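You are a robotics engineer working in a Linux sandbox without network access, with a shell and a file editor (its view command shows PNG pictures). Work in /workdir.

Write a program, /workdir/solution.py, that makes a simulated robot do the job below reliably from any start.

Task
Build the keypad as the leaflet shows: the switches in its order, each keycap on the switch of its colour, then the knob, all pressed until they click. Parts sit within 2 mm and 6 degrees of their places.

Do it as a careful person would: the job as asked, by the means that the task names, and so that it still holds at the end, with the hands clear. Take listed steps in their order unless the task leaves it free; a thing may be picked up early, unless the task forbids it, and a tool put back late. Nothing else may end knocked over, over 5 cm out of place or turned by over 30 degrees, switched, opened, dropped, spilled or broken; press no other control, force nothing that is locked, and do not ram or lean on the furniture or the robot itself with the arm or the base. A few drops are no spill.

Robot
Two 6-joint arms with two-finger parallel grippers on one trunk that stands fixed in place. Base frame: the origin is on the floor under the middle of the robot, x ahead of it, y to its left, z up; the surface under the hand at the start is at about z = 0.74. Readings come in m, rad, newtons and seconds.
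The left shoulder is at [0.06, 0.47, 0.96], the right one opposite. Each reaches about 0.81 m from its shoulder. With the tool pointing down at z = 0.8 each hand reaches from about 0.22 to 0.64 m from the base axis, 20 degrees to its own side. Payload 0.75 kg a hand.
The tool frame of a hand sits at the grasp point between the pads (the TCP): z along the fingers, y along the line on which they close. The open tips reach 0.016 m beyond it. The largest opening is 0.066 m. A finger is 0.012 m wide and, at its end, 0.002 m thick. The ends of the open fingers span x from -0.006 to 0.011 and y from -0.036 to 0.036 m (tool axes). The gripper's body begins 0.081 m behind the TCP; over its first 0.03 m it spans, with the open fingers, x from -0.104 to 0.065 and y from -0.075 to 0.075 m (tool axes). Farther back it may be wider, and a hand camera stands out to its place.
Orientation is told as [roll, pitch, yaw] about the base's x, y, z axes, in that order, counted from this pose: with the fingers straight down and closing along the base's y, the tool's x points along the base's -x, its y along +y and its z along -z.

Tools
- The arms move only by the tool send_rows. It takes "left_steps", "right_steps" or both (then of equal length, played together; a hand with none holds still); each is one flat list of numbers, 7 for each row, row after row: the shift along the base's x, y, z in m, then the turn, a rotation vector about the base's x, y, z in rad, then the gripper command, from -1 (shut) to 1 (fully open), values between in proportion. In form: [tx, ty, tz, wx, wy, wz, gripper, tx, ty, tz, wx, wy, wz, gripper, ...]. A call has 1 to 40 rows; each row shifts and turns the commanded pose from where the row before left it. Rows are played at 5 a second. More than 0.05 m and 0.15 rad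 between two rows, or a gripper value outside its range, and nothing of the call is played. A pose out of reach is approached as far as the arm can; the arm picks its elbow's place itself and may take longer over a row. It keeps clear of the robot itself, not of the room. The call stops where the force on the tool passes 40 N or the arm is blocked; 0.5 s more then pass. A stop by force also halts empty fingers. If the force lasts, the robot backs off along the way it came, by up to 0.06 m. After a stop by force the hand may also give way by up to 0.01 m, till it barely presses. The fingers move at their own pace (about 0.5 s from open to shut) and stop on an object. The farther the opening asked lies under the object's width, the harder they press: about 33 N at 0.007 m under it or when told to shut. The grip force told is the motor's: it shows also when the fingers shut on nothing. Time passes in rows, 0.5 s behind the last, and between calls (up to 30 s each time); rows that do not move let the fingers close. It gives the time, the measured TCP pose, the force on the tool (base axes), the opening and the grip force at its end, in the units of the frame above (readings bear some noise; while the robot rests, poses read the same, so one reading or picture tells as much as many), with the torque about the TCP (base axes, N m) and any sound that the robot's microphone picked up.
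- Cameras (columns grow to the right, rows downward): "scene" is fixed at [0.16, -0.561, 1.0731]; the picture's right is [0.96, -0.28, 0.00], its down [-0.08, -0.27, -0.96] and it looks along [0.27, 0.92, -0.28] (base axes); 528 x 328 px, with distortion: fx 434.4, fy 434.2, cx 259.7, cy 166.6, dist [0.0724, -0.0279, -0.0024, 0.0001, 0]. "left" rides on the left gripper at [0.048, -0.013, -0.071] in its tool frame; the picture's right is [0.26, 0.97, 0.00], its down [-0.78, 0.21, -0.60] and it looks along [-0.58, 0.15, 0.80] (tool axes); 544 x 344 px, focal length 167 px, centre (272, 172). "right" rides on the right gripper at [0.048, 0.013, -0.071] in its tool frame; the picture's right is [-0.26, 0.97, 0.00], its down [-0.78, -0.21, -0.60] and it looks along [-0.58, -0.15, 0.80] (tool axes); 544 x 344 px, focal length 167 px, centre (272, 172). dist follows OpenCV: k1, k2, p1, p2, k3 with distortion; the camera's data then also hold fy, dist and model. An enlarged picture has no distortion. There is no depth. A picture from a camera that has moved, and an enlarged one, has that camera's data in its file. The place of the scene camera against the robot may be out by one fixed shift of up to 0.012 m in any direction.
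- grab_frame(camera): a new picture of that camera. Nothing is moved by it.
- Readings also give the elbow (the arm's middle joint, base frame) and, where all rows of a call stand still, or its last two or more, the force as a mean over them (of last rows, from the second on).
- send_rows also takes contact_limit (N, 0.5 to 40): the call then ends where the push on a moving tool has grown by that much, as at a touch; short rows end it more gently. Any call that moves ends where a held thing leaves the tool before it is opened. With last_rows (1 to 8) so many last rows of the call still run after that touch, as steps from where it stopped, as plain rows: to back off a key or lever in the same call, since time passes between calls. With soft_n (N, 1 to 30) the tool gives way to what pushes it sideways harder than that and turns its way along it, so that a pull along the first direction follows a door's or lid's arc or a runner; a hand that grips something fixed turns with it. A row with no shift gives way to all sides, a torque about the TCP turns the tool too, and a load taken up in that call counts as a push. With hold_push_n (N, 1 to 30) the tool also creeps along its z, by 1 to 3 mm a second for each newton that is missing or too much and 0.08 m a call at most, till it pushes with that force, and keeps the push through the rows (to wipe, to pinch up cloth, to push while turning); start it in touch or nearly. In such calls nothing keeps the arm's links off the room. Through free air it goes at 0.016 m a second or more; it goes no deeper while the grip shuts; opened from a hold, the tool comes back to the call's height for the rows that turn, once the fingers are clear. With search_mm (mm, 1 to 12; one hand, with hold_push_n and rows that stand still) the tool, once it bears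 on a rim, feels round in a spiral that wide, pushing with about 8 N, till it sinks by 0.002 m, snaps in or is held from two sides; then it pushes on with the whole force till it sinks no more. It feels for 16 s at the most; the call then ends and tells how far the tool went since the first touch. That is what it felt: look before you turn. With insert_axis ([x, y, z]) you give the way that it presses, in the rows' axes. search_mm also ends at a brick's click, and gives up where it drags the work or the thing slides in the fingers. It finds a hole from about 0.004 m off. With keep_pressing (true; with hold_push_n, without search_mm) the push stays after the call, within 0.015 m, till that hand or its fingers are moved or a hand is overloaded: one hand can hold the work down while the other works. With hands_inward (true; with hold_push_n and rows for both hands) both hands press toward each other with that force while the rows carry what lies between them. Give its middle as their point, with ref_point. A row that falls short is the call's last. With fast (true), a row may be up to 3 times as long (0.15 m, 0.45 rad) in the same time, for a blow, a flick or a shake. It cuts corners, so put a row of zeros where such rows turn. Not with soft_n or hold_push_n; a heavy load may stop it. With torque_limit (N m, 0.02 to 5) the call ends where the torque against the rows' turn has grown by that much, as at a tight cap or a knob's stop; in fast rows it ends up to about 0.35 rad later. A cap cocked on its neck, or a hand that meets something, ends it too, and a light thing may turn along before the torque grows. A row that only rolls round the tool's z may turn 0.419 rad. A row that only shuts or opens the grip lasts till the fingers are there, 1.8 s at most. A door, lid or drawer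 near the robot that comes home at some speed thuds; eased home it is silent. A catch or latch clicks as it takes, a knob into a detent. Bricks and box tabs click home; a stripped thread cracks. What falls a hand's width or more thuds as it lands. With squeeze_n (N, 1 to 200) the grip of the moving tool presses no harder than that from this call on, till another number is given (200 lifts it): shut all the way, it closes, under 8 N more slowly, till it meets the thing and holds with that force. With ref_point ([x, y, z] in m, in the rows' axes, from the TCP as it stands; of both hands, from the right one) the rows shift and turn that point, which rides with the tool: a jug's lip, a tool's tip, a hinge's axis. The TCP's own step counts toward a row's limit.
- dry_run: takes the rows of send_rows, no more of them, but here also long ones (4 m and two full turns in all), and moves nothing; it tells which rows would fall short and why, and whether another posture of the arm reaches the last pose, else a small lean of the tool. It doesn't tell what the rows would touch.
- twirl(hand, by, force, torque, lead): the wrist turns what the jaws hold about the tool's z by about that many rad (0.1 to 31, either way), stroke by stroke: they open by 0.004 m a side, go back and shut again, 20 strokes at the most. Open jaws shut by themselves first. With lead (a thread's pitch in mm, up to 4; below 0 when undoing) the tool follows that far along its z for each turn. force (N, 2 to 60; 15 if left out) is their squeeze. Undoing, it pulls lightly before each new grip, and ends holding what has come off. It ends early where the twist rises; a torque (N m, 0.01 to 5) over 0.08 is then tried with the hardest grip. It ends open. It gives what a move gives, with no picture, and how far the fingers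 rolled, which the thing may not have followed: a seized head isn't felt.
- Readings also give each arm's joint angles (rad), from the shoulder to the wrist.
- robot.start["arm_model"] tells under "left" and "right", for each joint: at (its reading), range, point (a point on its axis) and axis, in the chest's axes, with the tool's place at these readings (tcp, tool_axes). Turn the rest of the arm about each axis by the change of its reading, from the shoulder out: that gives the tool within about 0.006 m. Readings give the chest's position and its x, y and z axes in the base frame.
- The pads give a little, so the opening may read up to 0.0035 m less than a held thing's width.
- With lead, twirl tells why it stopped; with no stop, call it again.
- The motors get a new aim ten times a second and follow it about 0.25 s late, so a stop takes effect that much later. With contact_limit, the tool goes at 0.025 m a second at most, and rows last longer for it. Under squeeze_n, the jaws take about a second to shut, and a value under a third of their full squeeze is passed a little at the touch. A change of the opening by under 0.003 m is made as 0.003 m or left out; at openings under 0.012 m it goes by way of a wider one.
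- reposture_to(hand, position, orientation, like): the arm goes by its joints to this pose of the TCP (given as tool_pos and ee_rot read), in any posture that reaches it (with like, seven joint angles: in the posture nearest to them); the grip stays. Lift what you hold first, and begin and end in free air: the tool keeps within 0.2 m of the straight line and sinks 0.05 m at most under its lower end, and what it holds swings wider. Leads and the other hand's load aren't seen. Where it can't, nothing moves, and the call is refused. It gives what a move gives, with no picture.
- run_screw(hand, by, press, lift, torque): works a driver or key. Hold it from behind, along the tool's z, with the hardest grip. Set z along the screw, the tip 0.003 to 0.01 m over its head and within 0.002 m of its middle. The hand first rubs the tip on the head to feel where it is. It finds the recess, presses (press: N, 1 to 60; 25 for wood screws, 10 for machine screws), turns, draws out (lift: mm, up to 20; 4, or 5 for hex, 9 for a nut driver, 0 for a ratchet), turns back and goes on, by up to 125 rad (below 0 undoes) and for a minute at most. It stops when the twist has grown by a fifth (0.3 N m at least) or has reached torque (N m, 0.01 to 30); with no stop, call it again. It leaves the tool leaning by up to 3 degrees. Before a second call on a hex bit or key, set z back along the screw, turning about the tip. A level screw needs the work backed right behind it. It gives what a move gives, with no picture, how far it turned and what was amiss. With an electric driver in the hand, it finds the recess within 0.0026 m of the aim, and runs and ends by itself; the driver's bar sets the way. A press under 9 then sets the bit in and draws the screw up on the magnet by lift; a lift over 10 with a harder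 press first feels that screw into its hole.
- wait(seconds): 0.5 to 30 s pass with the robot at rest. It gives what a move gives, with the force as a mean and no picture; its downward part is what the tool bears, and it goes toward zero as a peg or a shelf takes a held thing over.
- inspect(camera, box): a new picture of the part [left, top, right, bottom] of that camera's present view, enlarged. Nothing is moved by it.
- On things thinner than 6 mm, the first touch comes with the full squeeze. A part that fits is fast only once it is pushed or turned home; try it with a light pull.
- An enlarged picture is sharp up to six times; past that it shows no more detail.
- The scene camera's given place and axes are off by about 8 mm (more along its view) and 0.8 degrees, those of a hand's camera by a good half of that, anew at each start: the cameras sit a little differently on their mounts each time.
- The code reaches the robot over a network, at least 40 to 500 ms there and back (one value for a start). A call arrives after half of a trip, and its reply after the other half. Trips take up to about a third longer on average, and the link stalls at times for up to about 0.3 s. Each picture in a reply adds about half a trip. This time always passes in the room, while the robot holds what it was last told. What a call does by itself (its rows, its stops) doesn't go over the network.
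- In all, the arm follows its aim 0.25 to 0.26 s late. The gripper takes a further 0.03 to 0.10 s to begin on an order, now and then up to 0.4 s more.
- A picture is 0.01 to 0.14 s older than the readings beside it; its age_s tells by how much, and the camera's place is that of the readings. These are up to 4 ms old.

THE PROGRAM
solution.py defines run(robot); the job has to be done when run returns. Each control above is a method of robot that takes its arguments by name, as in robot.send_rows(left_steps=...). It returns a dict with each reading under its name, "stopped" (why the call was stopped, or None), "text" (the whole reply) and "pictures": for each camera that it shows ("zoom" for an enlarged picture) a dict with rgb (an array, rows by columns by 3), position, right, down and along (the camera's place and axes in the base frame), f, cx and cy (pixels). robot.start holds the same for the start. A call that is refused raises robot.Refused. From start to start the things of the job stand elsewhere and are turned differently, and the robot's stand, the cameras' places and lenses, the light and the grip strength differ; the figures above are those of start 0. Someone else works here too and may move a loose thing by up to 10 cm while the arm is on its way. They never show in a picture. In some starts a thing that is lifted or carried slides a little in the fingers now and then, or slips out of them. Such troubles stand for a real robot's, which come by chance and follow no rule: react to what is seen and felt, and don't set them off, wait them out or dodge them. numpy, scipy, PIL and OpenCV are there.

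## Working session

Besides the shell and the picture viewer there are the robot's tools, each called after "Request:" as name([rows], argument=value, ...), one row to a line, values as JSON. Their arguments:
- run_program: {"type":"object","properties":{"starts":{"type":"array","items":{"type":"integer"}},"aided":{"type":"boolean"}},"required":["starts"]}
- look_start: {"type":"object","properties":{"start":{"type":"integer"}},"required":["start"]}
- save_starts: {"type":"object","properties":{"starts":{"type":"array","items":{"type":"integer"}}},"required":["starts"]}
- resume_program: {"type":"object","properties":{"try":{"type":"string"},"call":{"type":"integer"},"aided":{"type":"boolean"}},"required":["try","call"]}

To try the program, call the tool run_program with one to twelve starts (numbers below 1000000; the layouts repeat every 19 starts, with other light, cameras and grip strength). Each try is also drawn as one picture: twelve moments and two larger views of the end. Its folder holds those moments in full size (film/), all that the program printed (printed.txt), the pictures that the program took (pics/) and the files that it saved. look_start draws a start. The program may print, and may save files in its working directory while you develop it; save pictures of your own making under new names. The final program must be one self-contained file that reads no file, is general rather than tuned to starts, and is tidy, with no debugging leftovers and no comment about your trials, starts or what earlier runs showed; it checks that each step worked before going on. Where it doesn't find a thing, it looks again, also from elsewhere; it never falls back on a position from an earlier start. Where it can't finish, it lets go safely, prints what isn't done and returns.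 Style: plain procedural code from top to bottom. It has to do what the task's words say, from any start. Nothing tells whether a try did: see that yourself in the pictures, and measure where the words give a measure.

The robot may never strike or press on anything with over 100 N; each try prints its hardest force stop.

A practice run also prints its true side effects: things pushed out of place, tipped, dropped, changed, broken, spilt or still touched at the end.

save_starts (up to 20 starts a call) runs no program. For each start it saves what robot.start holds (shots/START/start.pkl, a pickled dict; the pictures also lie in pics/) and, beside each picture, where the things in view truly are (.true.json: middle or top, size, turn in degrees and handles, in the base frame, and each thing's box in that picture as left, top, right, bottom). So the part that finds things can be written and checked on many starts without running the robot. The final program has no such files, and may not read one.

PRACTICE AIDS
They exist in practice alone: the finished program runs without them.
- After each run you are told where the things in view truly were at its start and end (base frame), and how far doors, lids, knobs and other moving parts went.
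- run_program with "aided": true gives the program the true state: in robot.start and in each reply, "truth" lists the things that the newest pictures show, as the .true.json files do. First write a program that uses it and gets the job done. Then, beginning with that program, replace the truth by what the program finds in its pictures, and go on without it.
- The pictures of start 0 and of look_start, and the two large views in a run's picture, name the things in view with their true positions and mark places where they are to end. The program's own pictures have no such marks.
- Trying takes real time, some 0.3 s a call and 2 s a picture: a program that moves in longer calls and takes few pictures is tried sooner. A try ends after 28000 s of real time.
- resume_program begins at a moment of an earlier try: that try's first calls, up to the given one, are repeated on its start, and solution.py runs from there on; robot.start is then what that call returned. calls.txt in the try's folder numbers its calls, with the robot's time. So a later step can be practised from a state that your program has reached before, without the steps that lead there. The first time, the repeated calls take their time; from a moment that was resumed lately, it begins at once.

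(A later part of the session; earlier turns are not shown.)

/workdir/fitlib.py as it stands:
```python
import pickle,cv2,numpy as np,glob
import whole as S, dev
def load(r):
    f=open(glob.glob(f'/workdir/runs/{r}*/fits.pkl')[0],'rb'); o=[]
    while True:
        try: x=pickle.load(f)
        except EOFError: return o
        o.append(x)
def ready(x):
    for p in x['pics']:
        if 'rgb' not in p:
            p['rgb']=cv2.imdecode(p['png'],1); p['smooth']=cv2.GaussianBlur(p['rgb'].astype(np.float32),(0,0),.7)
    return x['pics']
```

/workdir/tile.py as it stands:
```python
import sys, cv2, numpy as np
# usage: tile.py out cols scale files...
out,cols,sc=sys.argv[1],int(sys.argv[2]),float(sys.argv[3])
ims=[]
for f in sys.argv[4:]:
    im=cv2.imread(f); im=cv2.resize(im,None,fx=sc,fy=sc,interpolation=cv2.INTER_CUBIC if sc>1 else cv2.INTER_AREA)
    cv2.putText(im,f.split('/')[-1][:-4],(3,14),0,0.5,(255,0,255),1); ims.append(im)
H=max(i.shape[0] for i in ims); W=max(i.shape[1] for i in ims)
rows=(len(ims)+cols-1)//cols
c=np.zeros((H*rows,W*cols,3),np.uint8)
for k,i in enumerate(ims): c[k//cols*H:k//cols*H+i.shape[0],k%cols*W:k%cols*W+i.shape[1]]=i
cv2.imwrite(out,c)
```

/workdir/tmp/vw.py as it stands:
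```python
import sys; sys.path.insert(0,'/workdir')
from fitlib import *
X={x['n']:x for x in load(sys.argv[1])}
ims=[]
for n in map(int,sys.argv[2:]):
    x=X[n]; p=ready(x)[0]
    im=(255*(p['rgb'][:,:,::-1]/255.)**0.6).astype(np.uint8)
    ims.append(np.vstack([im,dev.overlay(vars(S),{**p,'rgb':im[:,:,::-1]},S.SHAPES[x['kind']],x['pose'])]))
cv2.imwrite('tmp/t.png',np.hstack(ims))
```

```bash
cd /workdir && cat src/f_find.py src/g_plan.py
```

```text
# ---------------------------------------------------------------- finding things by their colours

CELL = 2 * MM
GRID = np.stack(np.mgrid[0.1:0.9:CELL, -0.6:0.6:CELL], axis=-1)
WOOD = (0.17, 0.34)
HUES = {"wood": (0, 0), "floor": (0.2, 0.06), "dark floor": (0.33, 0.45), "neutral": (-0.13, -0.25),
        "green": (-0.7, 0.15), "red": (0.65, -0.15), "blue": (-0.55, -0.7), "yellow": (0.02, 0.65)}
VIVID = ("green", "red", "blue", "yellow")


def blur(image, cells):
    return cv2.GaussianBlur(image.astype(np.float32), (0, 0), cells)


def grown(mask, cells):
    disc = cv2.getStructuringElement(cv2.MORPH_ELLIPSE, (2 * cells + 1, 2 * cells + 1))
    return cv2.dilate(mask.astype(np.uint8), disc) > 0


def cell_of(point):
    return tuple(np.clip((point[:2] - GRID[0, 0]) / CELL, 0, np.array(GRID.shape[:2]) - 1).round().astype(int))


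def colour_masks(pic):
    """Sorts the pixels by colour. Hues are log ratios of red, green and blue, counted from the table's wood."""
    logs = np.log(pic["smooth"] + 8)
    hue, light = logs[..., :2] - logs[..., 1:], logs.mean(axis=2)
    wood = np.linalg.norm(hue - WOOD, axis=2) < 0.1
    hue -= np.median(hue[wood], axis=0) if wood.mean() > 0.03 else WOOD
    light -= np.median(light[wood] if wood.mean() > 0.03 else light)
    nearest = np.argmin([np.linalg.norm(hue - centre, axis=2) for centre in HUES.values()], axis=0)
    masks = {name: nearest == index for index, name in enumerate(HUES)}
    masks["wood"] &= light > -1
    light -= blur(light * masks["wood"], 20) / blur(masks["wood"] + 0.01, 20)
    masks["white"] = masks["neutral"] & (light > 0.12)
    masks["black"] = masks["neutral"] & (light < -0.55)
    masks["grey"] = masks["neutral"] & ~masks["white"] & ~masks["black"]
    masks["pale"] = masks["grey"] | masks["white"]
    masks["vivid"] = np.any([masks[name] for name in VIVID], axis=0)
    masks["shown"] = np.ones_like(wood)
    return masks


def top_view(pic, camera, masks, height):
    """The masks laid on a level plane."""
    points = apply(inv(camera), np.dstack([GRID, np.full(GRID.shape[:2], height)]))
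    pixels = project(pic, points).clip(-9, 9999).astype(np.float32)
    return {name: cv2.remap(mask.astype(np.uint8), pixels, None, cv2.INTER_NEAREST) > 0 for name, mask in masks.items()}


def find_spots(view):
    """Patches of a part's size that lie on the wood, as (colour, place) pairs."""
    spots = []
    for hue in VIVID + ("neutral",):
        patches = view[hue] & ~grown(view["blue"], 2) if hue == "neutral" else view[hue]
        patches = grown(~grown(~patches, 1), 1)
        count, labels, stats, _ = cv2.connectedComponentsWithStats(grown(patches, 1).astype(np.uint8))
        for label in np.flatnonzero(stats[:, 2:4].max(axis=1) < 30):
            patch = (labels == label) & patches
            ring = grown(patch, 5) & ~grown(patch, 2)
            colour = hue if hue in VIVID else max(("white", "black"), key=lambda name: view[name][patch].sum())
            if ((8 if hue in VIVID else 20) < patch.sum() < 330 and view["shown"][grown(patch, 2)].all()
                    and view["wood"][ring].mean() > 0.5 and view[colour][patch].mean() > 0.15):
                spots.append((colour, np.append(GRID[patch].mean(axis=0), TABLE)))
    return spots


def find_pattern(view, groups, yaws):
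    """The pose at which groups of marks (mm) lie best on their colours, after the product of the shares that do."""
    maps = {colour: blur(view[colour], 1.5) for colour, _ in groups}
    best = (0, np.eye(4))
    for yaw in yaws:
        score = 1
        for colour, marks in groups:
            kernel = np.zeros((101, 101), np.float32)
            cells = (np.array(marks) @ turn([0, 0, yaw])[:2, :2].T * MM / CELL).round().astype(int) + 50
            kernel[tuple(cells.T)] = 1 / len(marks)
            score = score * cv2.filter2D(maps[colour], -1, kernel, borderType=cv2.BORDER_CONSTANT)
        if score.max() > best[0]:
            best = (float(score.max()), spin(yaw, [*GRID.reshape(-1, 2)[score.argmax()], TABLE]))
    return best


def find_case(pic, camera, masks):
    """Finds the case as a pale bar on the wood; which end is which stays open."""
    along = range(-70, 71, 14)
    groups = [("pale", [(x, y) for x in along for y in (-19, -13, 13, 19)]),
              ("wood", [(x, y) for x in along for y in (36, 42)]),
              ("wood", [(x, y) for x in along for y in (-36, -42)]),
              ("wood", [(x, y) for x in (-94, -87, 87, 94) for y in (-16, 0, 16)])]
    score, pose = find_pattern(top_view(pic, camera, masks, TABLE + 0.012), groups, np.radians(range(0, 180, 4)))
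    log("  find_case", round(score, 2), pose[:2, 3] * 1000, round(np.degrees(yaw_of(pose))))  #dev
    return score, shifted(pose, (PLATE - TABLE) * UP)


def find_leaflet(pic, camera, masks):
    """Finds the leaflet by the row of keys in its view from above."""
    middle = apply(BOARD, PRINTED_KEYS[2])
    groups = [("vivid", [(23 * k + x, 0) for k in range(-2, 3) for x in (-5, 5)]),
              ("black", [(83, 0), (93, 0)]),
              ("grey", [(x, 20) for x in range(-46, 93, 23)] + [(-66, 0), (66, 0)]),
              ("grey", [(x, -21) for x in range(-46, 93, 23)])]
    score, pose = find_pattern(top_view(pic, camera, masks, TABLE + middle[2]), groups, np.radians(range(-180, 1, 4)))
    log("  find_leaflet", round(score, 2), pose[:2, 3] * 1000, round(np.degrees(yaw_of(pose))))  #dev
    return score, pose @ frame(None, middle * [-1, -1, 0])


# ---------------------------------------------------------------- reach, room and routes

TRAVEL = TABLE + 0.065
BODY = np.array([[90, 0, 128, 40], [-52, 15, 97, 24], [-52, -15, 97, 24], [0, 60, 112, 36], [0, -60, 112, 36],
                 [0, 0, 125, 50], [0, 0, 190, 56]]) * MM
LEANS = (0, 0.13, -0.13, 0.26, -0.26, 0.39, -0.39, 0.52, -0.52, 0.65, 0.78, 0.87)
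SEAT_LEANS = LEANS[:5]
WIDEST, SPARE = 66 * MM, 12 * MM
GRIP_HEIGHT = {"switch": -0.2 * MM, "cap": 1 * MM, "knob": 5 * MM}


def hand_balls(opening):
    """The hand as balls (middle and radius); those of its body include a margin."""
    fingers = [[x, side * (opening / 2 / MM + 2 + 0.43 * z), z, 0] for z in (0, 6, 12, 20, 30, 45, 70)
               for side in (-1, 1) for x in (-5 - 0.2 * z, 0, 5 + 0.34 * z)]
    return np.vstack([BODY, np.array(fingers) * MM])


def box_distance(points, low, high):
    beyond = np.maximum(np.array(low) - points, points - np.array(high))
    return np.linalg.norm(beyond.clip(min=0), axis=1) + beyond.max(axis=1).clip(max=0)


def case_distance(case, points):
    return box_distance(apply(inv(case), points), (-0.076, -0.028, -1), (0.076, 0.024, 0))


def clearance(world, pose, balls):
    """The least distance from the hand to table, trunk, leaflet, case and all parts but the one at its tips."""
    points = apply(pose, balls[:, :3])
    distances = [np.where(balls[:, 3] > 0, points[:, 2] - TABLE, 1), box_distance(points, (-1, -0.6, 0), (0.164, 0.6, 0.87))]
    if world["leaflet"] is not None:
        to_board = box_distance(apply(inv(world["leaflet"] @ BOARD), points), (-0.24, -0.1, -0.2), (0.24, 0.3, 0.025))
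        distances.append(np.where(points[:, 2] > TABLE + 0.04, to_board, 1))
    if world["case"] is not None:
        distances += [case_distance(world["case"], points),
                      box_distance(apply(inv(world["case"]), points), (-0.064, -0.01, -1), (0.06, 0.01, 0.019))]
    for _, place in world["spots"]:
        if np.linalg.norm((place - pose[:3, 3])[:2]) > 0.016:
            distances.append(np.maximum(np.linalg.norm((points - place)[:, :2], axis=1) - 0.012, points[:, 2] - TABLE - 0.016))
    return (np.min(distances, axis=0) - balls[:, 3]).min()


def stretch(arm, pose):
    """The distance from shoulder to wrist."""
    return np.linalg.norm(apply(as_read(arm, pose) @ inv(arm["hand"]), arm["points"][4]) - arm["points"][1])


def posture(arm, pose):
    """Joint angles for a pose, with the elbow up and the wrist well bent; None where there are none."""
    if stretch(arm, pose) > 0.594:
        return None
    joints = arm["zero"].copy()
    joints[0] += np.cross(outward(arm, arm["hand"]), outward(arm, pose)) @ arm["axes"][0]
    joints[5] += wrapped(yaw_of(pose) - yaw_of(forward(arm, joints)[0])) * arm["axes"][5][2]
    joints, reached = solve(arm, as_read(arm, pose), joints)
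    joints = wrapped(joints)
    inside = ((joints > arm["range"][:, 0] + 0.015) & (joints < arm["range"][:, 1] - 0.015)).all()
    return joints if reached and inside and joints[4] > 0.3 else None


def effort(world, arm, pose, balls):
    """How awkward a pose is; infinite where it is out of reach or something is in the way."""
    room = clearance(world, pose, balls)
    joints = posture(arm, pose) if room > -0.006 and stretch(arm, pose) < 0.59 else None
    if joints is None or abs(joints[5]) > 2.9:
        return np.inf
    overhang = np.linalg.norm((apply(pose, BODY[0, :3]) - world["case"][:3, 3])[:2])
    failures = sum(np.linalg.norm(gap(pose, other) * [4, 4, 4, 1, 1, 1]) < 0.11 for other in world["failed"])
    return (np.linalg.norm(tilt_of(pose)) + 0.4 * failures + 15 * max(0, stretch(arm, pose) - 0.568) + 50 * max(0, 0.008 - room)
            + 6 * max(0, joints[1] + 0.08 - arm["range"][1, 1])
            + 3 * max(0, overhang - 0.3) + 0.02 * abs(joints[5] - arm["joints"][5]) + 0.2 * max(0, 0.7 - joints[4]))


def raised(arm, pose, height):
    """A pose lifted to a height, or as near to it as the arm reaches."""
    while pose[2, 3] < height - 0.001 and stretch(arm, shifted(pose, 0.01 * UP)) < max(0.585, stretch(arm, pose)):
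        pose = shifted(pose, min(0.01, height - pose[2, 3]) * UP)
    return pose


def route(arm, goal, height):
    """Poses up to a height, across by the joints' shortest way, and down to the goal; None where that is out of reach."""
    start = hand(arm)
    first, last = raised(arm, start, height), raised(arm, goal, height)
    a, b = solve(arm, as_read(arm, first), arm["joints"])[0], posture(arm, last)
    if b is None:
        return None
    count = int((np.abs(b - a) / [0.06, 0.07, 0.11, 0.11, 0.11, 0.12]).max()) + 1
    across = []
    for share in np.arange(1, count + 1) / count:
        pose = corrected(arm, forward(arm, a + (b - a) * share)[0])
        level = first[2, 3] + (last[2, 3] - first[2, 3]) * share
        across.append(raised(arm, shifted(pose, min(0, level - pose[2, 3]) * UP), level))
    return upward(start, first[2, 3] - start[2, 3]), across, line(last, goal)


def travel(world, arm, goal, lowest=TRAVEL):
    """Goes to a pose by the lowest route that is clear."""
    balls = hand_balls(arm["opening"] or arm["width"])
    for height in lowest + np.array([0, 0.03, 0.06, 0.1, 0.15, 0.24]):
        legs = route(arm, goal, height)
        if legs and min(clearance(world, pose, balls) for pose in legs[1]) > 0:
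            log("  travel", arm["name"], round(height - TABLE, 3), [len(leg) for leg in legs])  #dev
            return sweep(arm, sum(legs, []))
    log("  NO ROUTE", arm["name"], goal[:3, 3])  #dev
    return False


def grip_on(kind, lean):
    """The hand's pose in a part's axes. It leans about its closing line, a positive lean lowering the camera."""
    corner = 5.1 * MM * abs(np.sin(lean))
    height = max(GRIP_HEIGHT[kind] + min(corner, MM), TABLE - RESTS_AT[kind] + MM + corner)
    return frame(turn([0, -lean, 0]), [4 * MM * np.sin(lean), 0, height])


def easiest(world, arm, pose, turns, grip, balls):
    """Of a part's pose turned by equal steps, the one that is best held with this grip, after its effort."""
    poses = [pose @ spin(2 * np.pi * step / turns) for step in range(turns)]
    return min(((effort(world, arm, pose @ grip, balls), pose) for pose in poses), key=lambda option: option[0])


def span(kind, grip):
    """The width of a part along the closing line."""
    return WIDTH[kind] * (1 if kind == "knob" else np.abs(grip[:2, 1]).sum())


def plan_pick(world, arm, part, lean, askew):
    """The best grip with this lean, after its effort. With askew, closing fingers may have to turn the part square."""
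    options = []
    for twist in np.radians(range(0, 360, 15 if askew or part["kind"] == "knob" else 90)):
        grip = spin(twist) @ grip_on(part["kind"], lean)
        width = span(part["kind"], grip)
        cost = effort(world, arm, part["pose"] @ grip, hand_balls(width + SPARE))
        options.append((cost + width / WIDTH[part["kind"]] - 1, grip))
    return min(options, key=lambda option: option[0])


def plan_roll(world, arm, part):
    """The best grip on a part that has tipped over: by the sides that stand upright, leaning towards its top."""
    kind, options = part["kind"], []
    middle = apply(lying(kind, part["tilt"]), WIDEST_AT[kind] * UP)
    for twist in (0, np.pi):
        for lean in LEANS:
            grip = spin(twist, middle) @ frame(turn([0, -lean, 0])) @ frame(None, -2 * MM * UP)
            cost = effort(world, arm, part["pose"] @ grip, hand_balls(WIDTH[kind] + SPARE))
            options.append((cost + 3 * abs(wrapped(lean + part["tilt"] * np.cos(twist))), grip))
    return min(options, key=lambda option: option[0])


def plan_seat(world, arm, kind, place, grip):
    """The fingers close across the row, for there is no room between the keys."""
    cost, pose = easiest(world, arm, world["case"] @ seat_of(kind, place), 12 if kind == "knob" else 2, grip, BODY)
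    return cost, inv(world["case"]) @ pose


def plan_grip(world, arm, part, seats):
    """Effort and grip for a loose part, and whether that grip also serves at its seat, given the efforts there by lean."""
    if part["tilt"]:
        return *plan_roll(world, arm, part), False
    picks = {lean: plan_pick(world, arm, part, lean, False) for lean in seats}
    lean = min(seats, key=lambda lean: picks[lean][0] + seats[lean])
    if arm is world["main"] and picks[lean][0] + seats[lean] < 1:
        return *picks[lean], True
    return *min((plan_pick(world, arm, part, lean, True) for lean in LEANS), key=lambda option: option[0]), False


def plan_aside(world, arm, part):
    """A pose for the held part on free wood, well within the main arm's reach. It may stand tilted, to drop flat."""
    table = ~grown(~grown(world["table"], 4), 22)
    places = np.c_[GRID[::8, ::8][table[::8, ::8]], np.zeros(table[::8, ::8].sum())] + RESTS_AT[part["kind"]] * UP
    reach = np.linalg.norm((places - world["main"]["points"][0])[:, :2], axis=1)
    costs = np.linalg.norm((places - hand(arm)[:3, 3])[:, :2], axis=1) + 5 * (reach - 0.53).clip(min=0)
    grip, balls = inv(part["in hand"]), hand_balls(WIDTH[part["kind"]] + SPARE)
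    slope = np.arctan2(-grip[0, 2], grip[2, 2])
    tilts = slope - np.clip(slope, min(LEANS), max(LEANS)) + np.sign(slope) * np.array([0, 0.2, 0.4])
    options = []
    for index in np.argsort(costs):
        others = [np.linalg.norm((place - places[index])[:2]) for _, place in world["spots"]]
        if min(others, default=1) > 0.045 and is_apart(world, places[index]):
            for tilt in tilts:
                tip = frame(turn([0, tilt, 0]), WIDTH[part["kind"]] / 2 * abs(np.sin(tilt)) * UP)
                cost, pose = easiest(world, arm, frame(None, places[index]), 12, tip @ grip, balls)
                options.append((cost + 1.3 * abs(tilt) + 3 * costs[index], pose @ tip))
            if sum(np.isfinite(option[0]) for option in options) > 8 or len(options) > 150:
                break
    cost, pose = min(options, key=lambda option: option[0], default=(np.inf, None))
    return pose if np.isfinite(cost) else None


def is_apart(world, place):
    """Whether a place leaves the hand room from case, leaflet and trunk."""
    point = np.array([place])
    return (case_distance(world["case"], point)[0] > 0.04 and place[0] > 0.26
            and box_distance(apply(inv(world["leaflet"]), point), (-0.21, 0, -1), (0.21, 0.2, 1))[0] > 0.08)


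def plan_shift(world):
    """A short slide of the case, past the loose parts, after which the main hand reaches every seat well."""
    table = ~grown(~grown(world["table"], 20), 32)
    places = np.array([place for _, place in world["spots"]]).reshape(-1, 3)
    steps = np.arange(-14, 15) * 0.01
    options = []
    for shift in (np.array([x, y, 0]) for x in steps for y in steps):
        gaps = np.array([case_distance(shifted(world["case"], shift * share), places) for share in np.linspace(0, 1, 12)])
        if all(table[cell_of(end + shift)] for end in apply(world["case"], box(70, 0, 0))):
            options.append((4 * np.linalg.norm(shift) + 20 * (gaps[0].clip(max=0.025) - gaps.min(axis=0)).clip(min=0).sum(), shift))
    best = (np.inf, None)
    for cost, shift in sorted(options, key=lambda option: option[0]):
        moved = {**world, "case": shifted(world["case"], shift)}
        if cost < best[0]:
            cost += max(min(plan_seat(moved, world["main"], kind, place, grip_on(kind, lean))[0] for lean in SEAT_LEANS)
                        for kind, place in (("switch", 0), ("switch", 4), ("knob", 0)))
            best = min(best, (cost, shift), key=lambda option: option[0])
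    return best[1]
```

```bash
cd /workdir && cat exp_fault.py key.sh rep.py; cat dev.py | head -120
```

```text
import os
rng = np.random.default_rng(int.from_bytes(os.urandom(4), "little"))
STATE = {"part": None, "when": None, "done": set(), "world": None}
_send, _pick = send, pick
def pick(world, arm, part, grip):
    key = (part["kind"], part["colour"]); STATE["world"] = world; STATE["when"] = None
    if key not in STATE["done"] and not part["tilt"]:
        STATE["done"].add(key)
        STATE["when"] = rng.choice(["none", "rise", "travel", "low", "case"], p=[0.3, 0.15, 0.2, 0.2, 0.15])
    return _pick(world, arm, part, grip)
def send(arm, aims):
    names = []; f = sys._getframe(1)
    while f: names.append(f.f_code.co_name); f = f.f_back
    when = STATE["when"]
    if holding(arm) and arm["opening"] == 0 and when:
        if when == "case" and "travel" in names and "bring" in names:
            STATE["when"] = None; w = STATE["world"]; a = rng.uniform(0, 6.3); d = rng.uniform(0.015, 0.09)
            ok = _send(arm, aims)
            w["case"] = shifted(w["case"] @ spin(rng.uniform(-0.4, 0.4)), [d * np.cos(a), d * np.sin(a), 0])
            log("  NO FAULT case", d); return False
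        if (when == "rise" and "rise" in names) or (when == "travel" and "travel" in names) or (when == "low" and "insert" in names and "creep" in names):
            STATE["when"] = None
            k = int(rng.integers(0, max(1, len(aims) * 2 // 3))) if when != "low" else len(aims) - 1
            if k: _send(arm, aims[:k])
            arm["opening"] = arm["width"] + 0.006; _send(arm, aims[k:k + 2] if len(aims) > k + 1 else aims[-1:] * 2)
            arm["opening"] = 0; _send(arm, [arm["aim"]] * 3)
            log("  NO FAULT drop", when, hand(arm)[:3, 3] * 1000); return False
    return _send(arm, aims)
#!/bin/bash
grep  'LOCATE\|SHIFT\|PART\|PICK\|INSERT\|PUSH\|ASIDE\|aside\|DONE\|NO \|TOO \|!!' runs/$1*/dev.txt | grep -v "heard: snap'\]" | cut -c1-${2:-170}
import sys,glob,re,numpy as np
num=lambda s:np.array([float(x) for x in re.findall(r'-?\d+\.?\d*',s)])
for f in sorted(sum([glob.glob(f'runs/{r}*/dev.txt') for r in sys.argv[1:]],[])):
    L=open(f).read().split('\n'); c=lambda s:sum(s in l for l in L)
    low={}
    for l in L:
        if l.startswith('  fit '):
            n=l.split()[1]; q=num(l.split('vs guess')[0]).max()
            if q<{'sight_part':.45,'sight_held':.4,'sight_seated':.4,'locate_case':.6}.get(n,0): low[n]=low.get(n,0)+1
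    odd=[(i+1,l.split('!!')[1][:60]) for i,l in enumerate(L) if '!!' in l and "['heard: snap']" not in l]
    F=max(num(l.split(' F ')[1].split(']')[0])[2] for l in L if ' F [' in l)
    print(f[5:17],'ins',c('INSERT sw'),c('INSERT cap'),c('INSERT kn'),'push',c('PUSH True'),c('PUSH False'),'loc',c('LOCATE'),'relay',c(' relay'),'aside',c('ASIDE True True'),'LOST',c('ASIDE')-c('ASIDE True True'),'deep',c('TOO DEEP'),'no',c('  NO '),'case',c('fit locate_case')//2,'shift',c('SHIFT'),'Fmax',F,low,*odd[:4])
import numpy as np, cv2, pickle, sys
np.set_printoptions(precision=2,suppress=True,linewidth=250)
__all__=['log','fmt','log_move','show','log_truth','TRUTH','dump','restore','keep','log_scan','log_leaflet','log_part']
OUT=[]; N=[0]; TRUTH={}; G={}
def g(): 
    f=sys._getframe(2); return f.f_globals
def log(*a):
    if not OUT: OUT.append(open('dev.txt','w'))
    print(*a,file=OUT[0],flush=True)
def fmt(e): return np.r_[e[:3]*1000,np.degrees(e[3:])].round(2)
def log_truth(r):
    for t in r.get('truth') or []: TRUTH[t['name']]=t
def log_move(arm,aims,r):
    S=g(); h=arm['name']; log_truth(r)
    extra=[l for l in r['text'].split('\n') if not l.startswith(('left_','right_','time','chest','left joints','right joints','stops so'))]
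    log(f"      {sys._getframe(2).f_code.co_name}<{sys._getframe(3).f_code.co_name} {h[0]} t{r['time']:.1f}",'at',(S['hand'](arm)[:3,3]*1000).round(1),'lag',fmt(S['gap'](aims[-1],arm['read'])),'F',arm['force'],'w',round(arm['width']*1000,1),*(['!!',extra] if extra else []))
def overlay(S,pic,shape,pose,k=1):
    im=cv2.resize(pic['rgb'][:,:,::-1],None,fx=k,fy=k,interpolation=cv2.INTER_CUBIC)
    for a,b in S['visible'](pic,shape,pose)[1]:
        a,b=a*.8+b*.2,a*.2+b*.8
        cv2.line(im,tuple(((a+.5)*k*16-8).astype(int)),tuple(((b+.5)*k*16-8).astype(int)),(255,0,255),1,cv2.LINE_AA,4)
    return im
def show(pics,shape,pose,name):
    S=g(); N[0]+=1
    if not OUT: log()
    log(f'     [{N[0]:03d}]')
    for i,pic in enumerate(pics): cv2.imwrite(f'{N[0]:03d}_{name}{i or ""}.jpg',overlay(S,pic,shape,pose),[cv2.IMWRITE_JPEG_QUALITY,90])
    L=sys._getframe(1).f_locals; arm=L.get('arm'); U=sys._getframe(2).f_locals
    with open('fits.pkl','ab') as f:
        pickle.dump(dict(n=N[0],name=name,pose=pose,quality=L['fits'][L['index']][1] if 'index' in L else L.get('quality'),pics=[{**{k:v for k,v in p.items() if k not in('smooth','rgb')},'png':cv2.imencode('.png',p['rgb'])[1]} for p in pics],
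            arm=arm and {k:v for k,v in arm.items() if k in('read','mount','tilt','lift','width','name')},kind=U['options'][L['index']][0] if 'options' in U else U.get('kind') or (U.get('part') or {}).get('kind'),tilt=U['options'][L['index']][1] if 'options' in U else (U.get('part') or {}).get('tilt',0),place=U.get('place'),colour=U.get('colour') or U.get('hue') or (U.get('part') or {}).get('colour'),guess=L.get('guesses') and S['inv'](S['eye'](arm))@L['guesses'][L['index']][1],seated=list((U.get('world') or {}).get('seated',[]))+list(U.get('extra',[]))),f)
def keep(name,obj): pickle.dump(obj,open(name+'.pkl','wb'))
def strip(o):
    if isinstance(o,dict) and 'arms' in o:
        return {**o,'arms':[{k:v for k,v in a.items() if k!='robot'} for a in o['arms']]}
    return o
def dump(world,name='state'): pickle.dump(strip(world),open(name+'.pkl','wb'))
def restore(robot,run,name='state'):
    w=pickle.load(open(f'/workdir/runs/{run}/{name}.pkl','rb'))
    for a in w['arms']: a['robot']=robot
    return w

COL=dict(shown=(120,0,120),wood=(90,140,180),floor=(20,50,90),neutral=(128,128,128),green=(0,200,0),red=(0,0,255),blue=(255,60,0),yellow=(0,230,255),white=(255,255,255),black=(30,30,30))
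def log_scan(arm,pic,view,fresh,world):
    S=g(); N[0]+=1
    log(f'  scan [{N[0]:03d}]',arm['name'],' '.join(f'{c}({p[0]*1000:.0f},{p[1]*1000:.0f})' for c,p in fresh),'| all',len(world['spots']))
    im=np.zeros(view['wood'].shape+(3,),np.uint8)
    for k,c in COL.items(): im[view[k]>0]=c
    for c,q in fresh: cv2.circle(im,S['cell_of'](q)[::-1],12,(255,0,255),1)
    cv2.imwrite(f'{N[0]:03d}_scan.jpg',np.vstack([pic['rgb'][:,:,::-1],cv2.resize(im[::-1,::-1],(544,362))]))
    with open('fits.pkl','ab') as f:
        pickle.dump(dict(n=N[0],name='scan',eye=S['eye'](arm),kind=None,case=world['case'],leaflet=world['leaflet'],seated=list(world['seated']),pics=[{**{k:v for k,v in pic.items() if k not in('smooth','rgb')},'png':cv2.imencode('.png',pic['rgb'])[1]}]),f)
def log_leaflet(world):
    S=g(); P=world['leaflet']; log('  LEAFLET centre',S['apply'](P,[0,.0965,0])[:2]*1000,round(np.degrees(S['yaw_of'](P)),1))
def log_part(part):
    S=g(); P=part['pose']; log('  PART',part['colour'],part['kind'],P[:2,3]*1000,round(np.degrees(S['yaw_of'](P))%90),'tilt',round(np.degrees(part['tilt'])))
```

```bash
cd /workdir && grep -n "PICK\|LOCATE\|FAULT\|NO \|DONE" runs/038_start231/dev.txt | cut -c1-170 | head -80
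```

```text
55:LOCATE green switch
62:PICK left direct lean 0.26 twist 90 cost 0.44 radius 0.639 tipped 0
79:  NO FAULT drop rise [586.91 110.43 758.93]
83:LOCATE green switch
90:PICK left direct lean 0.26 twist 90 cost 0.46 radius 0.64 tipped 0
180:DONE 1
181:LOCATE red switch
192:PICK right relay lean 0.13 twist 0 cost 0.14 radius 0.59 tipped 0
221:LOCATE red switch
230:PICK left direct lean 0.0 twist -90 cost 0.01 radius 0.528 tipped 0
236:LOCATE red switch
246:PICK left direct lean 0.26 twist 90 cost 0.31 radius 0.619 tipped 0
358:DONE 2
359:LOCATE white switch
366:PICK left direct lean 0.0 twist -90 cost 0.0 radius 0.568 tipped 0
418:DONE 3
419:LOCATE blue switch
426:PICK left direct lean 0.13 twist 90 cost 0.33 radius 0.614 tipped 0
497:DONE 4
498:LOCATE yellow switch
514:PICK right relay lean 0.0 twist 90 cost 0.01 radius 0.447 tipped 0
543:LOCATE yellow switch
552:PICK left direct lean 0.0 twist 180 cost 0.01 radius 0.534 tipped 0
627:DONE 5
628:LOCATE green cap
639:PICK left direct lean 0.0 twist -90 cost 0.03 radius 0.356 tipped 0
668:  NO FAULT drop low [374.35   7.52 779.39]
709:LOCATE green cap
718:PICK left relay lean 0.87 twist 180 cost 3.96 radius 0.522 tipped 1.84
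724:LOCATE green cap
733:PICK left relay lean 0.87 twist 180 cost 3.96 radius 0.522 tipped 1.84
739:LOCATE green cap
748:PICK left relay lean 0.87 twist 180 cost 3.96 radius 0.522 tipped 1.84
757:LOCATE green cap
766:PICK left relay lean 0.87 twist 180 cost 3.96 radius 0.522 tipped 1.84
775:LOCATE green cap
784:PICK left relay lean 0.87 twist 180 cost 3.97 radius 0.522 tipped 1.84
793:LOCATE green cap
802:PICK left relay lean 0.87 twist 180 cost 3.96 radius 0.522 tipped 1.84
811:LOCATE green cap
820:PICK left relay lean 0.87 twist 180 cost 3.96 radius 0.522 tipped 1.84
829:LOCATE green cap
838:PICK left relay lean 0.87 twist 180 cost 3.96 radius 0.522 tipped 1.84
878:LOCATE green cap
885:PICK left direct lean 0.0 twist -90 cost 0.01 radius 0.512 tipped 0
937:DONE 6
938:LOCATE red cap
945:PICK left direct lean 0.13 twist -90 cost 0.22 radius 0.605 tipped 0
962:  NO FAULT drop rise [572.79 152.76 745.23]
976:LOCATE red cap
983:PICK left direct lean 0.0 twist -90 cost 0.0 radius 0.534 tipped 0
1047:DONE 7
1048:LOCATE white cap
1069:PICK left direct lean 0.13 twist -90 cost 0.32 radius 0.545 tipped 0
1088:  NO FAULT drop travel [599.77 387.18 797.06]
1092:LOCATE white cap
1108:PICK left direct lean 0.13 twist -90 cost 0.32 radius 0.545 tipped 0
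1181:DONE 8
1182:LOCATE blue cap
1191:PICK left direct lean 0.0 twist -90 cost 0.03 radius 0.489 tipped 0
1245:DONE 9
1246:LOCATE yellow cap
1255:PICK left direct lean 0.0 twist -90 cost 0.0 radius 0.423 tipped 0
1272:  NO FAULT drop rise [419.32 245.95 754.69]
1276:LOCATE yellow cap
1285:PICK left direct lean 0.0 twist -90 cost 0.0 radius 0.421 tipped 0
1344:DONE 10
1345:LOCATE black knob
1352:PICK left direct lean 0.0 twist -45 cost 0.01 radius 0.57 tipped 0
1381:  NO FAULT drop rise [573.37 227.97 766.3 ]
1385:LOCATE black knob
1392:PICK left direct lean 0.0 twist -60 cost 0.01 radius 0.567 tipped 0
1465:DONE 11
```

```bash
cd /workdir && sed -n 709,735p runs/038_start231/dev.txt | cut -c1-230; echo ...; sed -n 829,880p runs/038_start231/dev.txt | cut -c1-230; echo; sed -n 221,248p runs/038_start231/dev.txt | cut -c1-230
```

```text
LOCATE green cap
  travel left 0.065 [6, 5, 1]
      send<sweep l t578.1 at [308.2   5.  888.9] lag [  0.23   5.18 -16.82   1.62   1.39  -0.04] F [ 0.74  0.16 -2.68] w 66.1
  scan [121] left green(304,13) | all 7
  fit identify [0.2  0.22 0.19 0.2  0.2  0.25 0.26 0.19 0.28 0.22] vs guess [ 2.31  3.38  4.99 -0.5   0.41  2.73] tilt [ 2.2  1.1 -0. ] 1.0
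     [122]
  fit identify [0.38 0.39 0.43 0.5  0.77] vs guess [-0.99 -3.06 -2.7   0.64  0.23 -6.41] tilt [ 2.2  1.1 -0. ] 1.0
     [123]
  PART green cap [304.02   8.67] 84 tilt 106
PICK left relay lean 0.87 twist 180 cost 3.96 radius 0.522 tipped 1.84
  travel left 0.065 [0, 20, 1]
      send<sweep l t585.4 at [281.2  12.8 815.5] lag [-4.89  0.45 -6.73  0.8   1.6  -1.01] F [ 3.44 -4.61 -3.75] w 30.0
      send<sweep l t587.0 at [285.3  13.5 794.4] lag [-6.62  2.4   0.55  0.59  1.19 -0.71] F [-3.   2.9  3.7] w 30.0
  fit sight_part [0.28 0.28 0.27 0.27] vs guess [ 7.25  0.14 -9.9  -0.09 -0.05  3.9 ] tilt [ 1.5  0.9 -0. ] 3.7
     [124]
LOCATE green cap
  travel left 0.065 [4, 20, 1]
      send<sweep l t593.4 at [307.9  13.4 887.7] lag [ 0.38  4.08 -1.01 -0.04  0.9  -0.04] F [-3.4   7.62 -0.92] w 66.1
  scan [125] left green(305,12) white(339,-139) | all 8
  fit identify [0.2  0.22 0.22 0.22 0.17 0.25 0.2  0.27 0.19 0.27] vs guess [ 2.43  2.07  5.89  0.03 -0.1  -2.01] tilt [ 1.5  0.9 -0. ] 3.7
     [126]
  fit identify [0.38 0.39 0.39 0.44 0.77] vs guess [-0.67 -2.57 -0.47  0.07  0.16 -6.51] tilt [ 1.5  0.9 -0. ] 3.7
     [127]
  PART green cap [305.06   8.85] 83 tilt 106
PICK left relay lean 0.87 twist 180 cost 3.96 radius 0.522 tipped 1.84
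  travel left 0.065 [0, 20, 1]
      send<sweep l t600.7 at [282.5  12.1 813.2] lag [-5.25  0.17 -6.5   0.68  1.55 -0.96] F [ 3.4  -4.4  -3.74] w 30.0
...
LOCATE green cap
  travel left 0.065 [6, 20, 1]
      send<sweep l t698.0 at [313.1   9.7 888.2] lag [-0.95  3.9   0.73  0.19  1.08 -0.26] F [-3.77  8.01 -0.77] w 66.1
  scan [154] left green(309,10) white(351,-150) | all 8
  fit identify [0.3  0.24 0.22 0.21 0.21 0.3  0.2  0.25 0.23 0.25] vs guess [ -1.78  -1.94 -10.39  -0.53  -0.4   -6.76] tilt [ 1.5  0.2 -0. ] 12.4
     [155]
  fit identify [0.39 0.43 0.45 0.7  0.7 ] vs guess [-2.16 -1.67  6.79 -0.31 -0.47 -7.  ] tilt [ 1.5  0.2 -0. ] 12.4
     [156]
  PART green cap [305.48   9.62] 83 tilt 106
PICK left relay lean 0.87 twist 180 cost 3.96 radius 0.522 tipped 1.84
  travel left 0.065 [0, 20, 1]
      send<sweep l t705.0 at [282.9  13.5 813.1] lag [-6.63  0.68 -4.95  0.95  1.7  -0.96] F [ 3.23 -4.25 -3.62] w 30.0
      send<sweep l t706.6 at [286.5  13.8 793.8] lag [-8.53  1.97  1.7   0.49  1.22 -0.87] F [-3.6  3.1  2.8] w 30.0
  fit sight_part [0.43 0.47 0.35 0.3 ] vs guess [ 5.85  4.87 -8.06  0.18  0.44  2.92] tilt [ 1.9  0.6 -0. ] 5.6
     [157]
      send<sweep l t709.0 at [304.1  17.1 765.9] lag [-9.4   2.11  2.25  0.39  1.15 -1.17] F [-2.7  2.6  3.4] w 30.0
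  fit sight_part [0.33 0.45 0.24 0.38] vs guess [-2.43 -2.49  1.42 -0.03 -0.15 -2.25] tilt [ 1.7  0.2 -0. ] 12.1
     [158]
      send<creep l t710.5 at [306.2  15.6 758.7] lag [-7.53  3.31  2.8   0.22  1.16 -0.89] F [-2.6  2.8  3.2] w 30.0
      send<creep l t711.8 at [306.9  15.2 752.1] lag [-7.18  3.42  2.35  0.33  1.08 -0.85] F [-2.1  2.5  3.2] w 30.0
      send<creep l t713.0 at [308.   14.5 749.3] lag [-7.47  3.3   4.13  0.1   1.13 -1.02] F [-3.9  5.8  7.2] w 30.2
  before grip [ 0.15 -0.27  1.79] [-3.9  5.8  7.2]
  travel left 0.065 [8, 1, 1]
      send<sweep l t715.8 at [289.1  18.5 809.7] lag [-1.63  3.11 -4.77  0.78  1.82 -0.28] F [ 3.4  -3.72 -4.34] w 30.0
      send<sweep l t717.4 at [288.9  21.  793.9] lag [-9.08  2.79  2.38  0.48  1.19 -1.09] F [-3.8  2.6  3. ] w 30.0
  fit sight_part [0.45 0.45 0.46 0.41] vs guess [ 1.27  6.91  2.23  0.28 -0.03  0.93] tilt [ 1.7  0.3 -0. ] 9.7
     [159]
      send<sweep l t719.6 at [302.7  20.8 765.8] lag [-10.18   2.2    2.87   0.34   1.24  -1.18] F [-2.2  2.8  3.8] w 30.0
  fit sight_part [0.65 0.65 0.58 0.6 ] vs guess [-1.82  5.58  3.23  0.4   0.43  1.18] tilt [ 1.4  0.3 -0. ] 8.8
     [160]
      send<creep l t721.1 at [306.4  23.5 759.7] lag [-8.11  0.83  3.71  0.14  1.01 -1.16] F [-1.6  1.3  2.5] w 30.0
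      send<creep l t722.4 at [306.9  25.9 752.5] lag [-7.89  1.49  3.68  0.09  1.12 -0.95] F [-1.8  2.   3.2] w 30.0
      send<creep l t723.6 at [306.6  26.2 746.9] lag [-9.7   3.02  3.01  0.33  1.24 -1.01] F [-3.9  2.3  4.2] w 30.0
  before grip [-1.39 -1.92 -0.67] [-3.9  2.3  4.2]
      send<set_opening l t724.8 at [307.2  25.9 746.7] lag [-9.1   2.72  2.81  0.33  1.24 -1.01] F [-3.29  2.97  2.79] w 17.1
      send<sweep l t726.9 at [310.3  24.5 776.8] lag [-6.83  1.04 -5.41  0.43  1.2  -0.93] F [ 2.2 -3.7 -4.7] w 17.1
ASIDE True True
  aside [309.61  26.78 746.13] [ 25.8 -14.9   0. ] [-22.39  12.93   0.  ]
  travel left 0.065 [6, 19, 1]
      send<sweep l t733.1 at [290.8  34.4 798.2] lag [-2.58  4.8   1.45  1.03  1.89  0.54] F [-2.1  6.4  1.3] w 17.1
      send<sweep l t734.7 at [295.   29.5 787.2] lag [-7.84  2.65  1.77  0.94  1.9  -0.09] F [-2.7  8.   1.3] w 17.1
      send<sweep l t736.4 at [303.8  28.8 763.6] lag [-7.47  2.68  1.41  0.84  1.67  0.22] F [-3.4  8.5  1.9] w 17.1
      send<creep l t737.8 at [306.5  28.6 753.8] lag [-7.81  3.76  1.11  0.89  1.75  0.28] F [-4.1  9.8  1.9] w 17.1
      send<creep l t738.8 at [306.8  28.6 751.4] lag [-7.85  3.86  1.21  0.89  1.75  0.28] F [-3.5  8.5  3. ] w 17.1
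      send<creep l t739.8 at [307.9  28.  748.3] lag [-7.09  3.35  0.61  0.89  1.75  0.28] F [-3.3  9.7  1.8] w 17.1
      send<creep l t740.9 at [308.6  27.5 747. ] lag [-6.82  2.94  1.81  0.83  1.67  0.34] F [-1.   2.7  3. ] w 17.1
      send<creep l t741.9 at [308.7  27.5 747. ] lag [-7.06  3.04  4.31  0.83  1.67  0.34] F [-4.4  8.1  4.3] w 17.1
      send<set_opening l t743.1 at [308.7  27.9 744.4] lag [-7.05  3.39  1.66  1.08  1.64  0.34] F [-3.82  9.46  3.17] w 28.8
      send<sweep l t745.2 at [308.9  27.5 769.3] lag [ -7.     3.68 -11.65   1.58   1.86   0.14] F [  3.7 -10.5  -3.4] w 29.1
LOCATE green cap
  travel left 0.065 [6, 7, 1]
      send<sweep l t750.3 at [309.6  23.5 892.2] lag [-5.41 -0.49 -8.84  0.78  1.29 -0.8 ] F [ 4.33 -8.3  -0.37] w 66.1

LOCATE red switch
  travel right 0.065 [6, 16, 1]
      send<sweep r t197.4 at [ 263.9 -312.3 1062.8] lag [-0.24  1.92  5.76  0.76  0.03  0.61] F [2.72 2.87 2.39] w 26.6
  travel left 0.065 [0, 15, 1]
      send<sweep l t201.5 at [305.8  12.7 878.9] lag [-1.72  5.43 -3.12  0.18  0.78  0.85] F [-4.11  7.25 -0.9 ] w 66.1
  scan [040] left red(304,2) blue(530,88) yellow(344,-124) white(486,106) | all 10
  fit identify [0.3  0.27 0.25 0.81 0.82 0.33 0.21 0.2  0.64 0.25] vs guess [ 0.42 -0.66 -1.83 -0.06 -0.45 -8.96] tilt [ 1.4  0.5 -0. ] -0.4
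     [041]
  PART red switch [303.22   1.75] 63 tilt 0
PICK left direct lean 0.0 twist -90 cost 0.01 radius 0.528 tipped 0
  travel left 0.065 [0, 6, 1]
      send<sweep l t204.4 at [284.4   9.5 809.5] lag [ 1.84  3.48  2.5  -0.41 -0.07 -0.26] F [ 0.96 -0.91  1.98] w 28.0
      send<sweep l t206.1 at [284.3   7.5 791.3] lag [-6.12  5.61 -1.81  0.47  0.3  -0.26] F [-3.   7.   1.1] w 28.0
  fit sight_part [0.09 0.08 0.09 0.06] vs guess [  3.16 -10.21   4.9    0.02   0.01  -1.28] tilt [ 1.5  0.9 -0. ] 1.5
     [042]
LOCATE red switch
  travel left 0.065 [4, 6, 1]
      send<sweep l t209.7 at [305.4   0.3 887. ] lag [ -5.37   4.86 -17.97   1.79   1.75  -0.17] F [-0.42 -0.24 -2.86] w 66.1
  scan [043] left red(338,-82) blue(528,89) white(486,106) | all 9
  travel left 0.065 [0, 2, 1]
      send<sweep l t211.4 at [324.3 -56.8 886. ] lag [-0.75  4.89 -4.27  0.8   0.81 -0.12] F [-3.88  9.   -1.16] w 66.1
  scan [044] left red(336,-84) yellow(340,-127) white(209,-95) | all 11
  fit identify [0.3  0.27 0.29 0.79 0.79 0.34 0.32 0.24 0.61 0.31] vs guess [-0.63  0.15  2.54  0.12  0.43  5.05] tilt [ 1.5  0.9 -0. ] 1.5
     [045]
  PART red switch [336.1  -83.92] 59 tilt 0
PICK left direct lean 0.26 twist 90 cost 0.31 radius 0.619 tipped 0
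  travel left 0.065 [0, 21, 1]
      send<sweep l t217.4 at [317.  -72.5 806.7] lag [ 1.79  5.95 -1.27  2.06  1.04  0.66] F [-0.35  1.73  1.66] w 28.0
```

```bash
cd /workdir && ./key.sh 038_start236 150 | sed -n 1,200p | tail -70
```

```text
LOCATE red cap
  PART red cap [337.91 177.74] 58 tilt 106
PICK left relay lean 0.87 twist 180 cost 3.92 radius 0.403 tipped 1.84
ASIDE True True
  aside [324.   186.93 744.27] [29.79 -0.    0.  ] [-25.86   0.     0.  ]
LOCATE red cap
  PART red cap [304.47 209.21] 66 tilt 180
PICK left relay lean 0.87 twist 0 cost 7.85 radius 0.357 tipped 3.14
LOCATE red cap
  PART red cap [302.61 208.02] 66 tilt 0
PICK left direct lean 0.0 twist -90 cost 0.03 radius 0.357 tipped 0
  INSERT cap False [ 3.76 -3.38 11.15  0.11 -0.86  0.25]
  INSERT cap False [ 3.74 -2.91 10.4  -0.71 -0.94  0.03]
  INSERT cap False [ 4.27 -2.15  9.23 -0.69 -0.95 -0.05]
ASIDE True True
  aside [386.64  56.34 740.11] [-2.84 -4.3   0.  ] [0. 0. 0.]
LOCATE red cap
  PART red cap [386.17  53.98] 61 tilt 180
PICK left relay lean 0.78 twist 0 cost 8.39 radius 0.529 tipped 3.14
ASIDE True True
  aside [320.82  22.16 746.66] [-14.9  25.8   0. ] [ 52.76 -91.38   0.  ]
LOCATE red cap
  PART red cap [321.7   15.74] 28 tilt 106
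PICK left relay lean 0.65 twist 180 cost 4.27 radius 0.524 tipped 1.84
ASIDE True True
  aside [321.14   6.35 746.03] [-14.9  25.8   0. ] [ 19.23 -33.31   0.  ]
LOCATE red cap
  PART red cap [328.     1.41] 27 tilt 0
PICK left direct lean 0.0 twist -90 cost 0.0 radius 0.54 tipped 0
  INSERT cap True [ 1.19 -0.7  -0.43  0.27 -0.38 -0.18]
DONE 7
LOCATE white cap
  PART white cap [300.3   51.22] 13 tilt 0
PICK left direct lean 0.0 twist -90 cost 0.01 radius 0.483 tipped 0
  INSERT cap True [-0.34 -0.08 -0.12  0.05  0.35 -0.  ]
DONE 8
LOCATE blue cap
  PART blue cap [470.78 163.  ] 12 tilt 0
PICK left direct lean 0.0 twist -90 cost 0.01 radius 0.513 tipped 0
  NO FAULT drop travel [416.02 145.51 810.16]
ASIDE True False
LOCATE blue cap
  PART blue cap [456.77 140.87] 22 tilt 0
PICK left direct lean 0.0 twist 0 cost 0.02 radius 0.515 tipped 0
  INSERT cap True [-0.04  1.18 -0.43  0.09  0.32  0.29]
DONE 9
LOCATE yellow cap
  PART yellow cap [350.09  57.44] 71 tilt 0
PICK left direct lean 0.0 twist -90 cost 0.01 radius 0.504 tipped 0
  NO FAULT case 0.029661460328338413
  INSERT cap True [-0.18  0.66 -0.74 -0.32  0.44  0.22]
DONE 10
LOCATE black knob
  PART black knob [281.34 236.74] 76 tilt 0
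PICK left direct lean 0.0 twist -120 cost 0.04 radius 0.321 tipped 0
  NO FAULT drop travel [281.51 235.36 787.55]
ASIDE True False
LOCATE black knob
  PART black knob [271.47 251.26] 18 tilt 0
PICK left direct lean 0.0 twist -60 cost 0.05 radius 0.304 tipped 0
  INSERT knob False [ 2.78  0.36 12.23 -0.36 -1.47 -0.17]
  INSERT knob False [1.17 1.26 9.12 0.31 0.39 0.03]
ASIDE True True
  aside [309.34 214.56 744.64] [-3.73  0.32  0.  ] [0. 0. 0.]
LOCATE black knob
  PART black knob [310.47 215.63] 35 tilt 0
PICK left direct lean 0.0 twist -75 cost 0.02 radius 0.357 tipped 0
  INSERT knob False [-1.15  0.25  1.59 -0.6   0.85 -0.19]
  PUSH True [ 0.18  1.16 16.56 -0.22  1.35 -0.06]
DONE 11
```

```bash
cd /workdir && python3 tmp/vw.py 038_start231 123 124 157 160; ls tmp/t.png
```

```text
tmp/t.png
```

View /workdir/tmp/t.png

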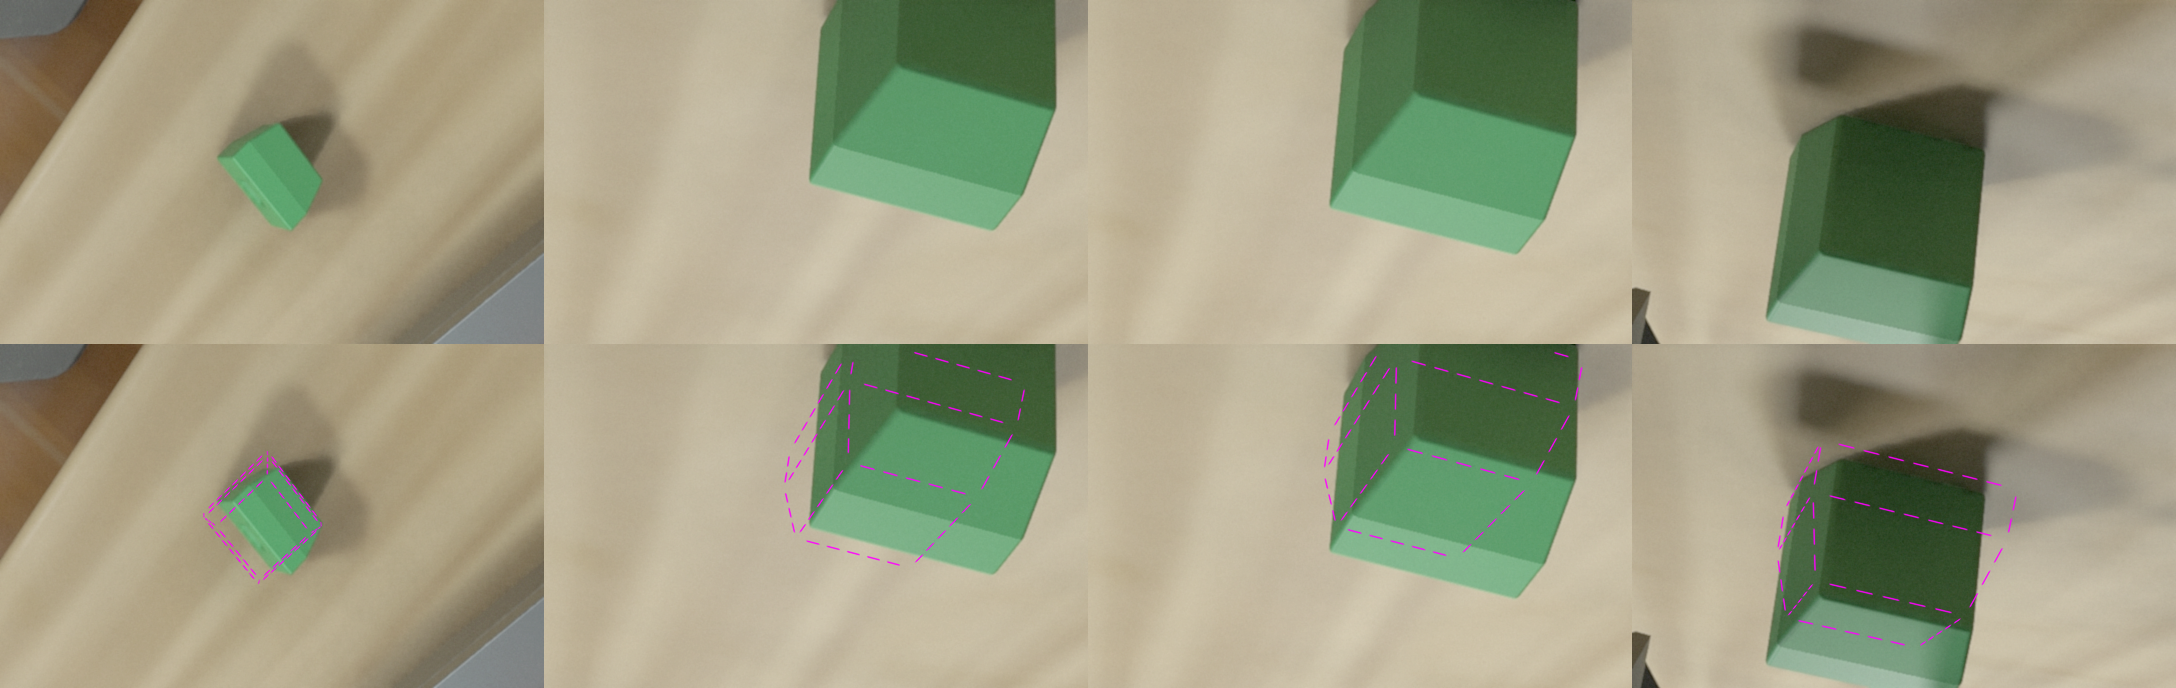

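```bash
cd /workdir && python3 tile.py tmp/t.png 4 1 runs/038_start231/{123_identify,124_sight_part,157_sight_part,160_sight_part}.jpg
```

```text
(no output)
```

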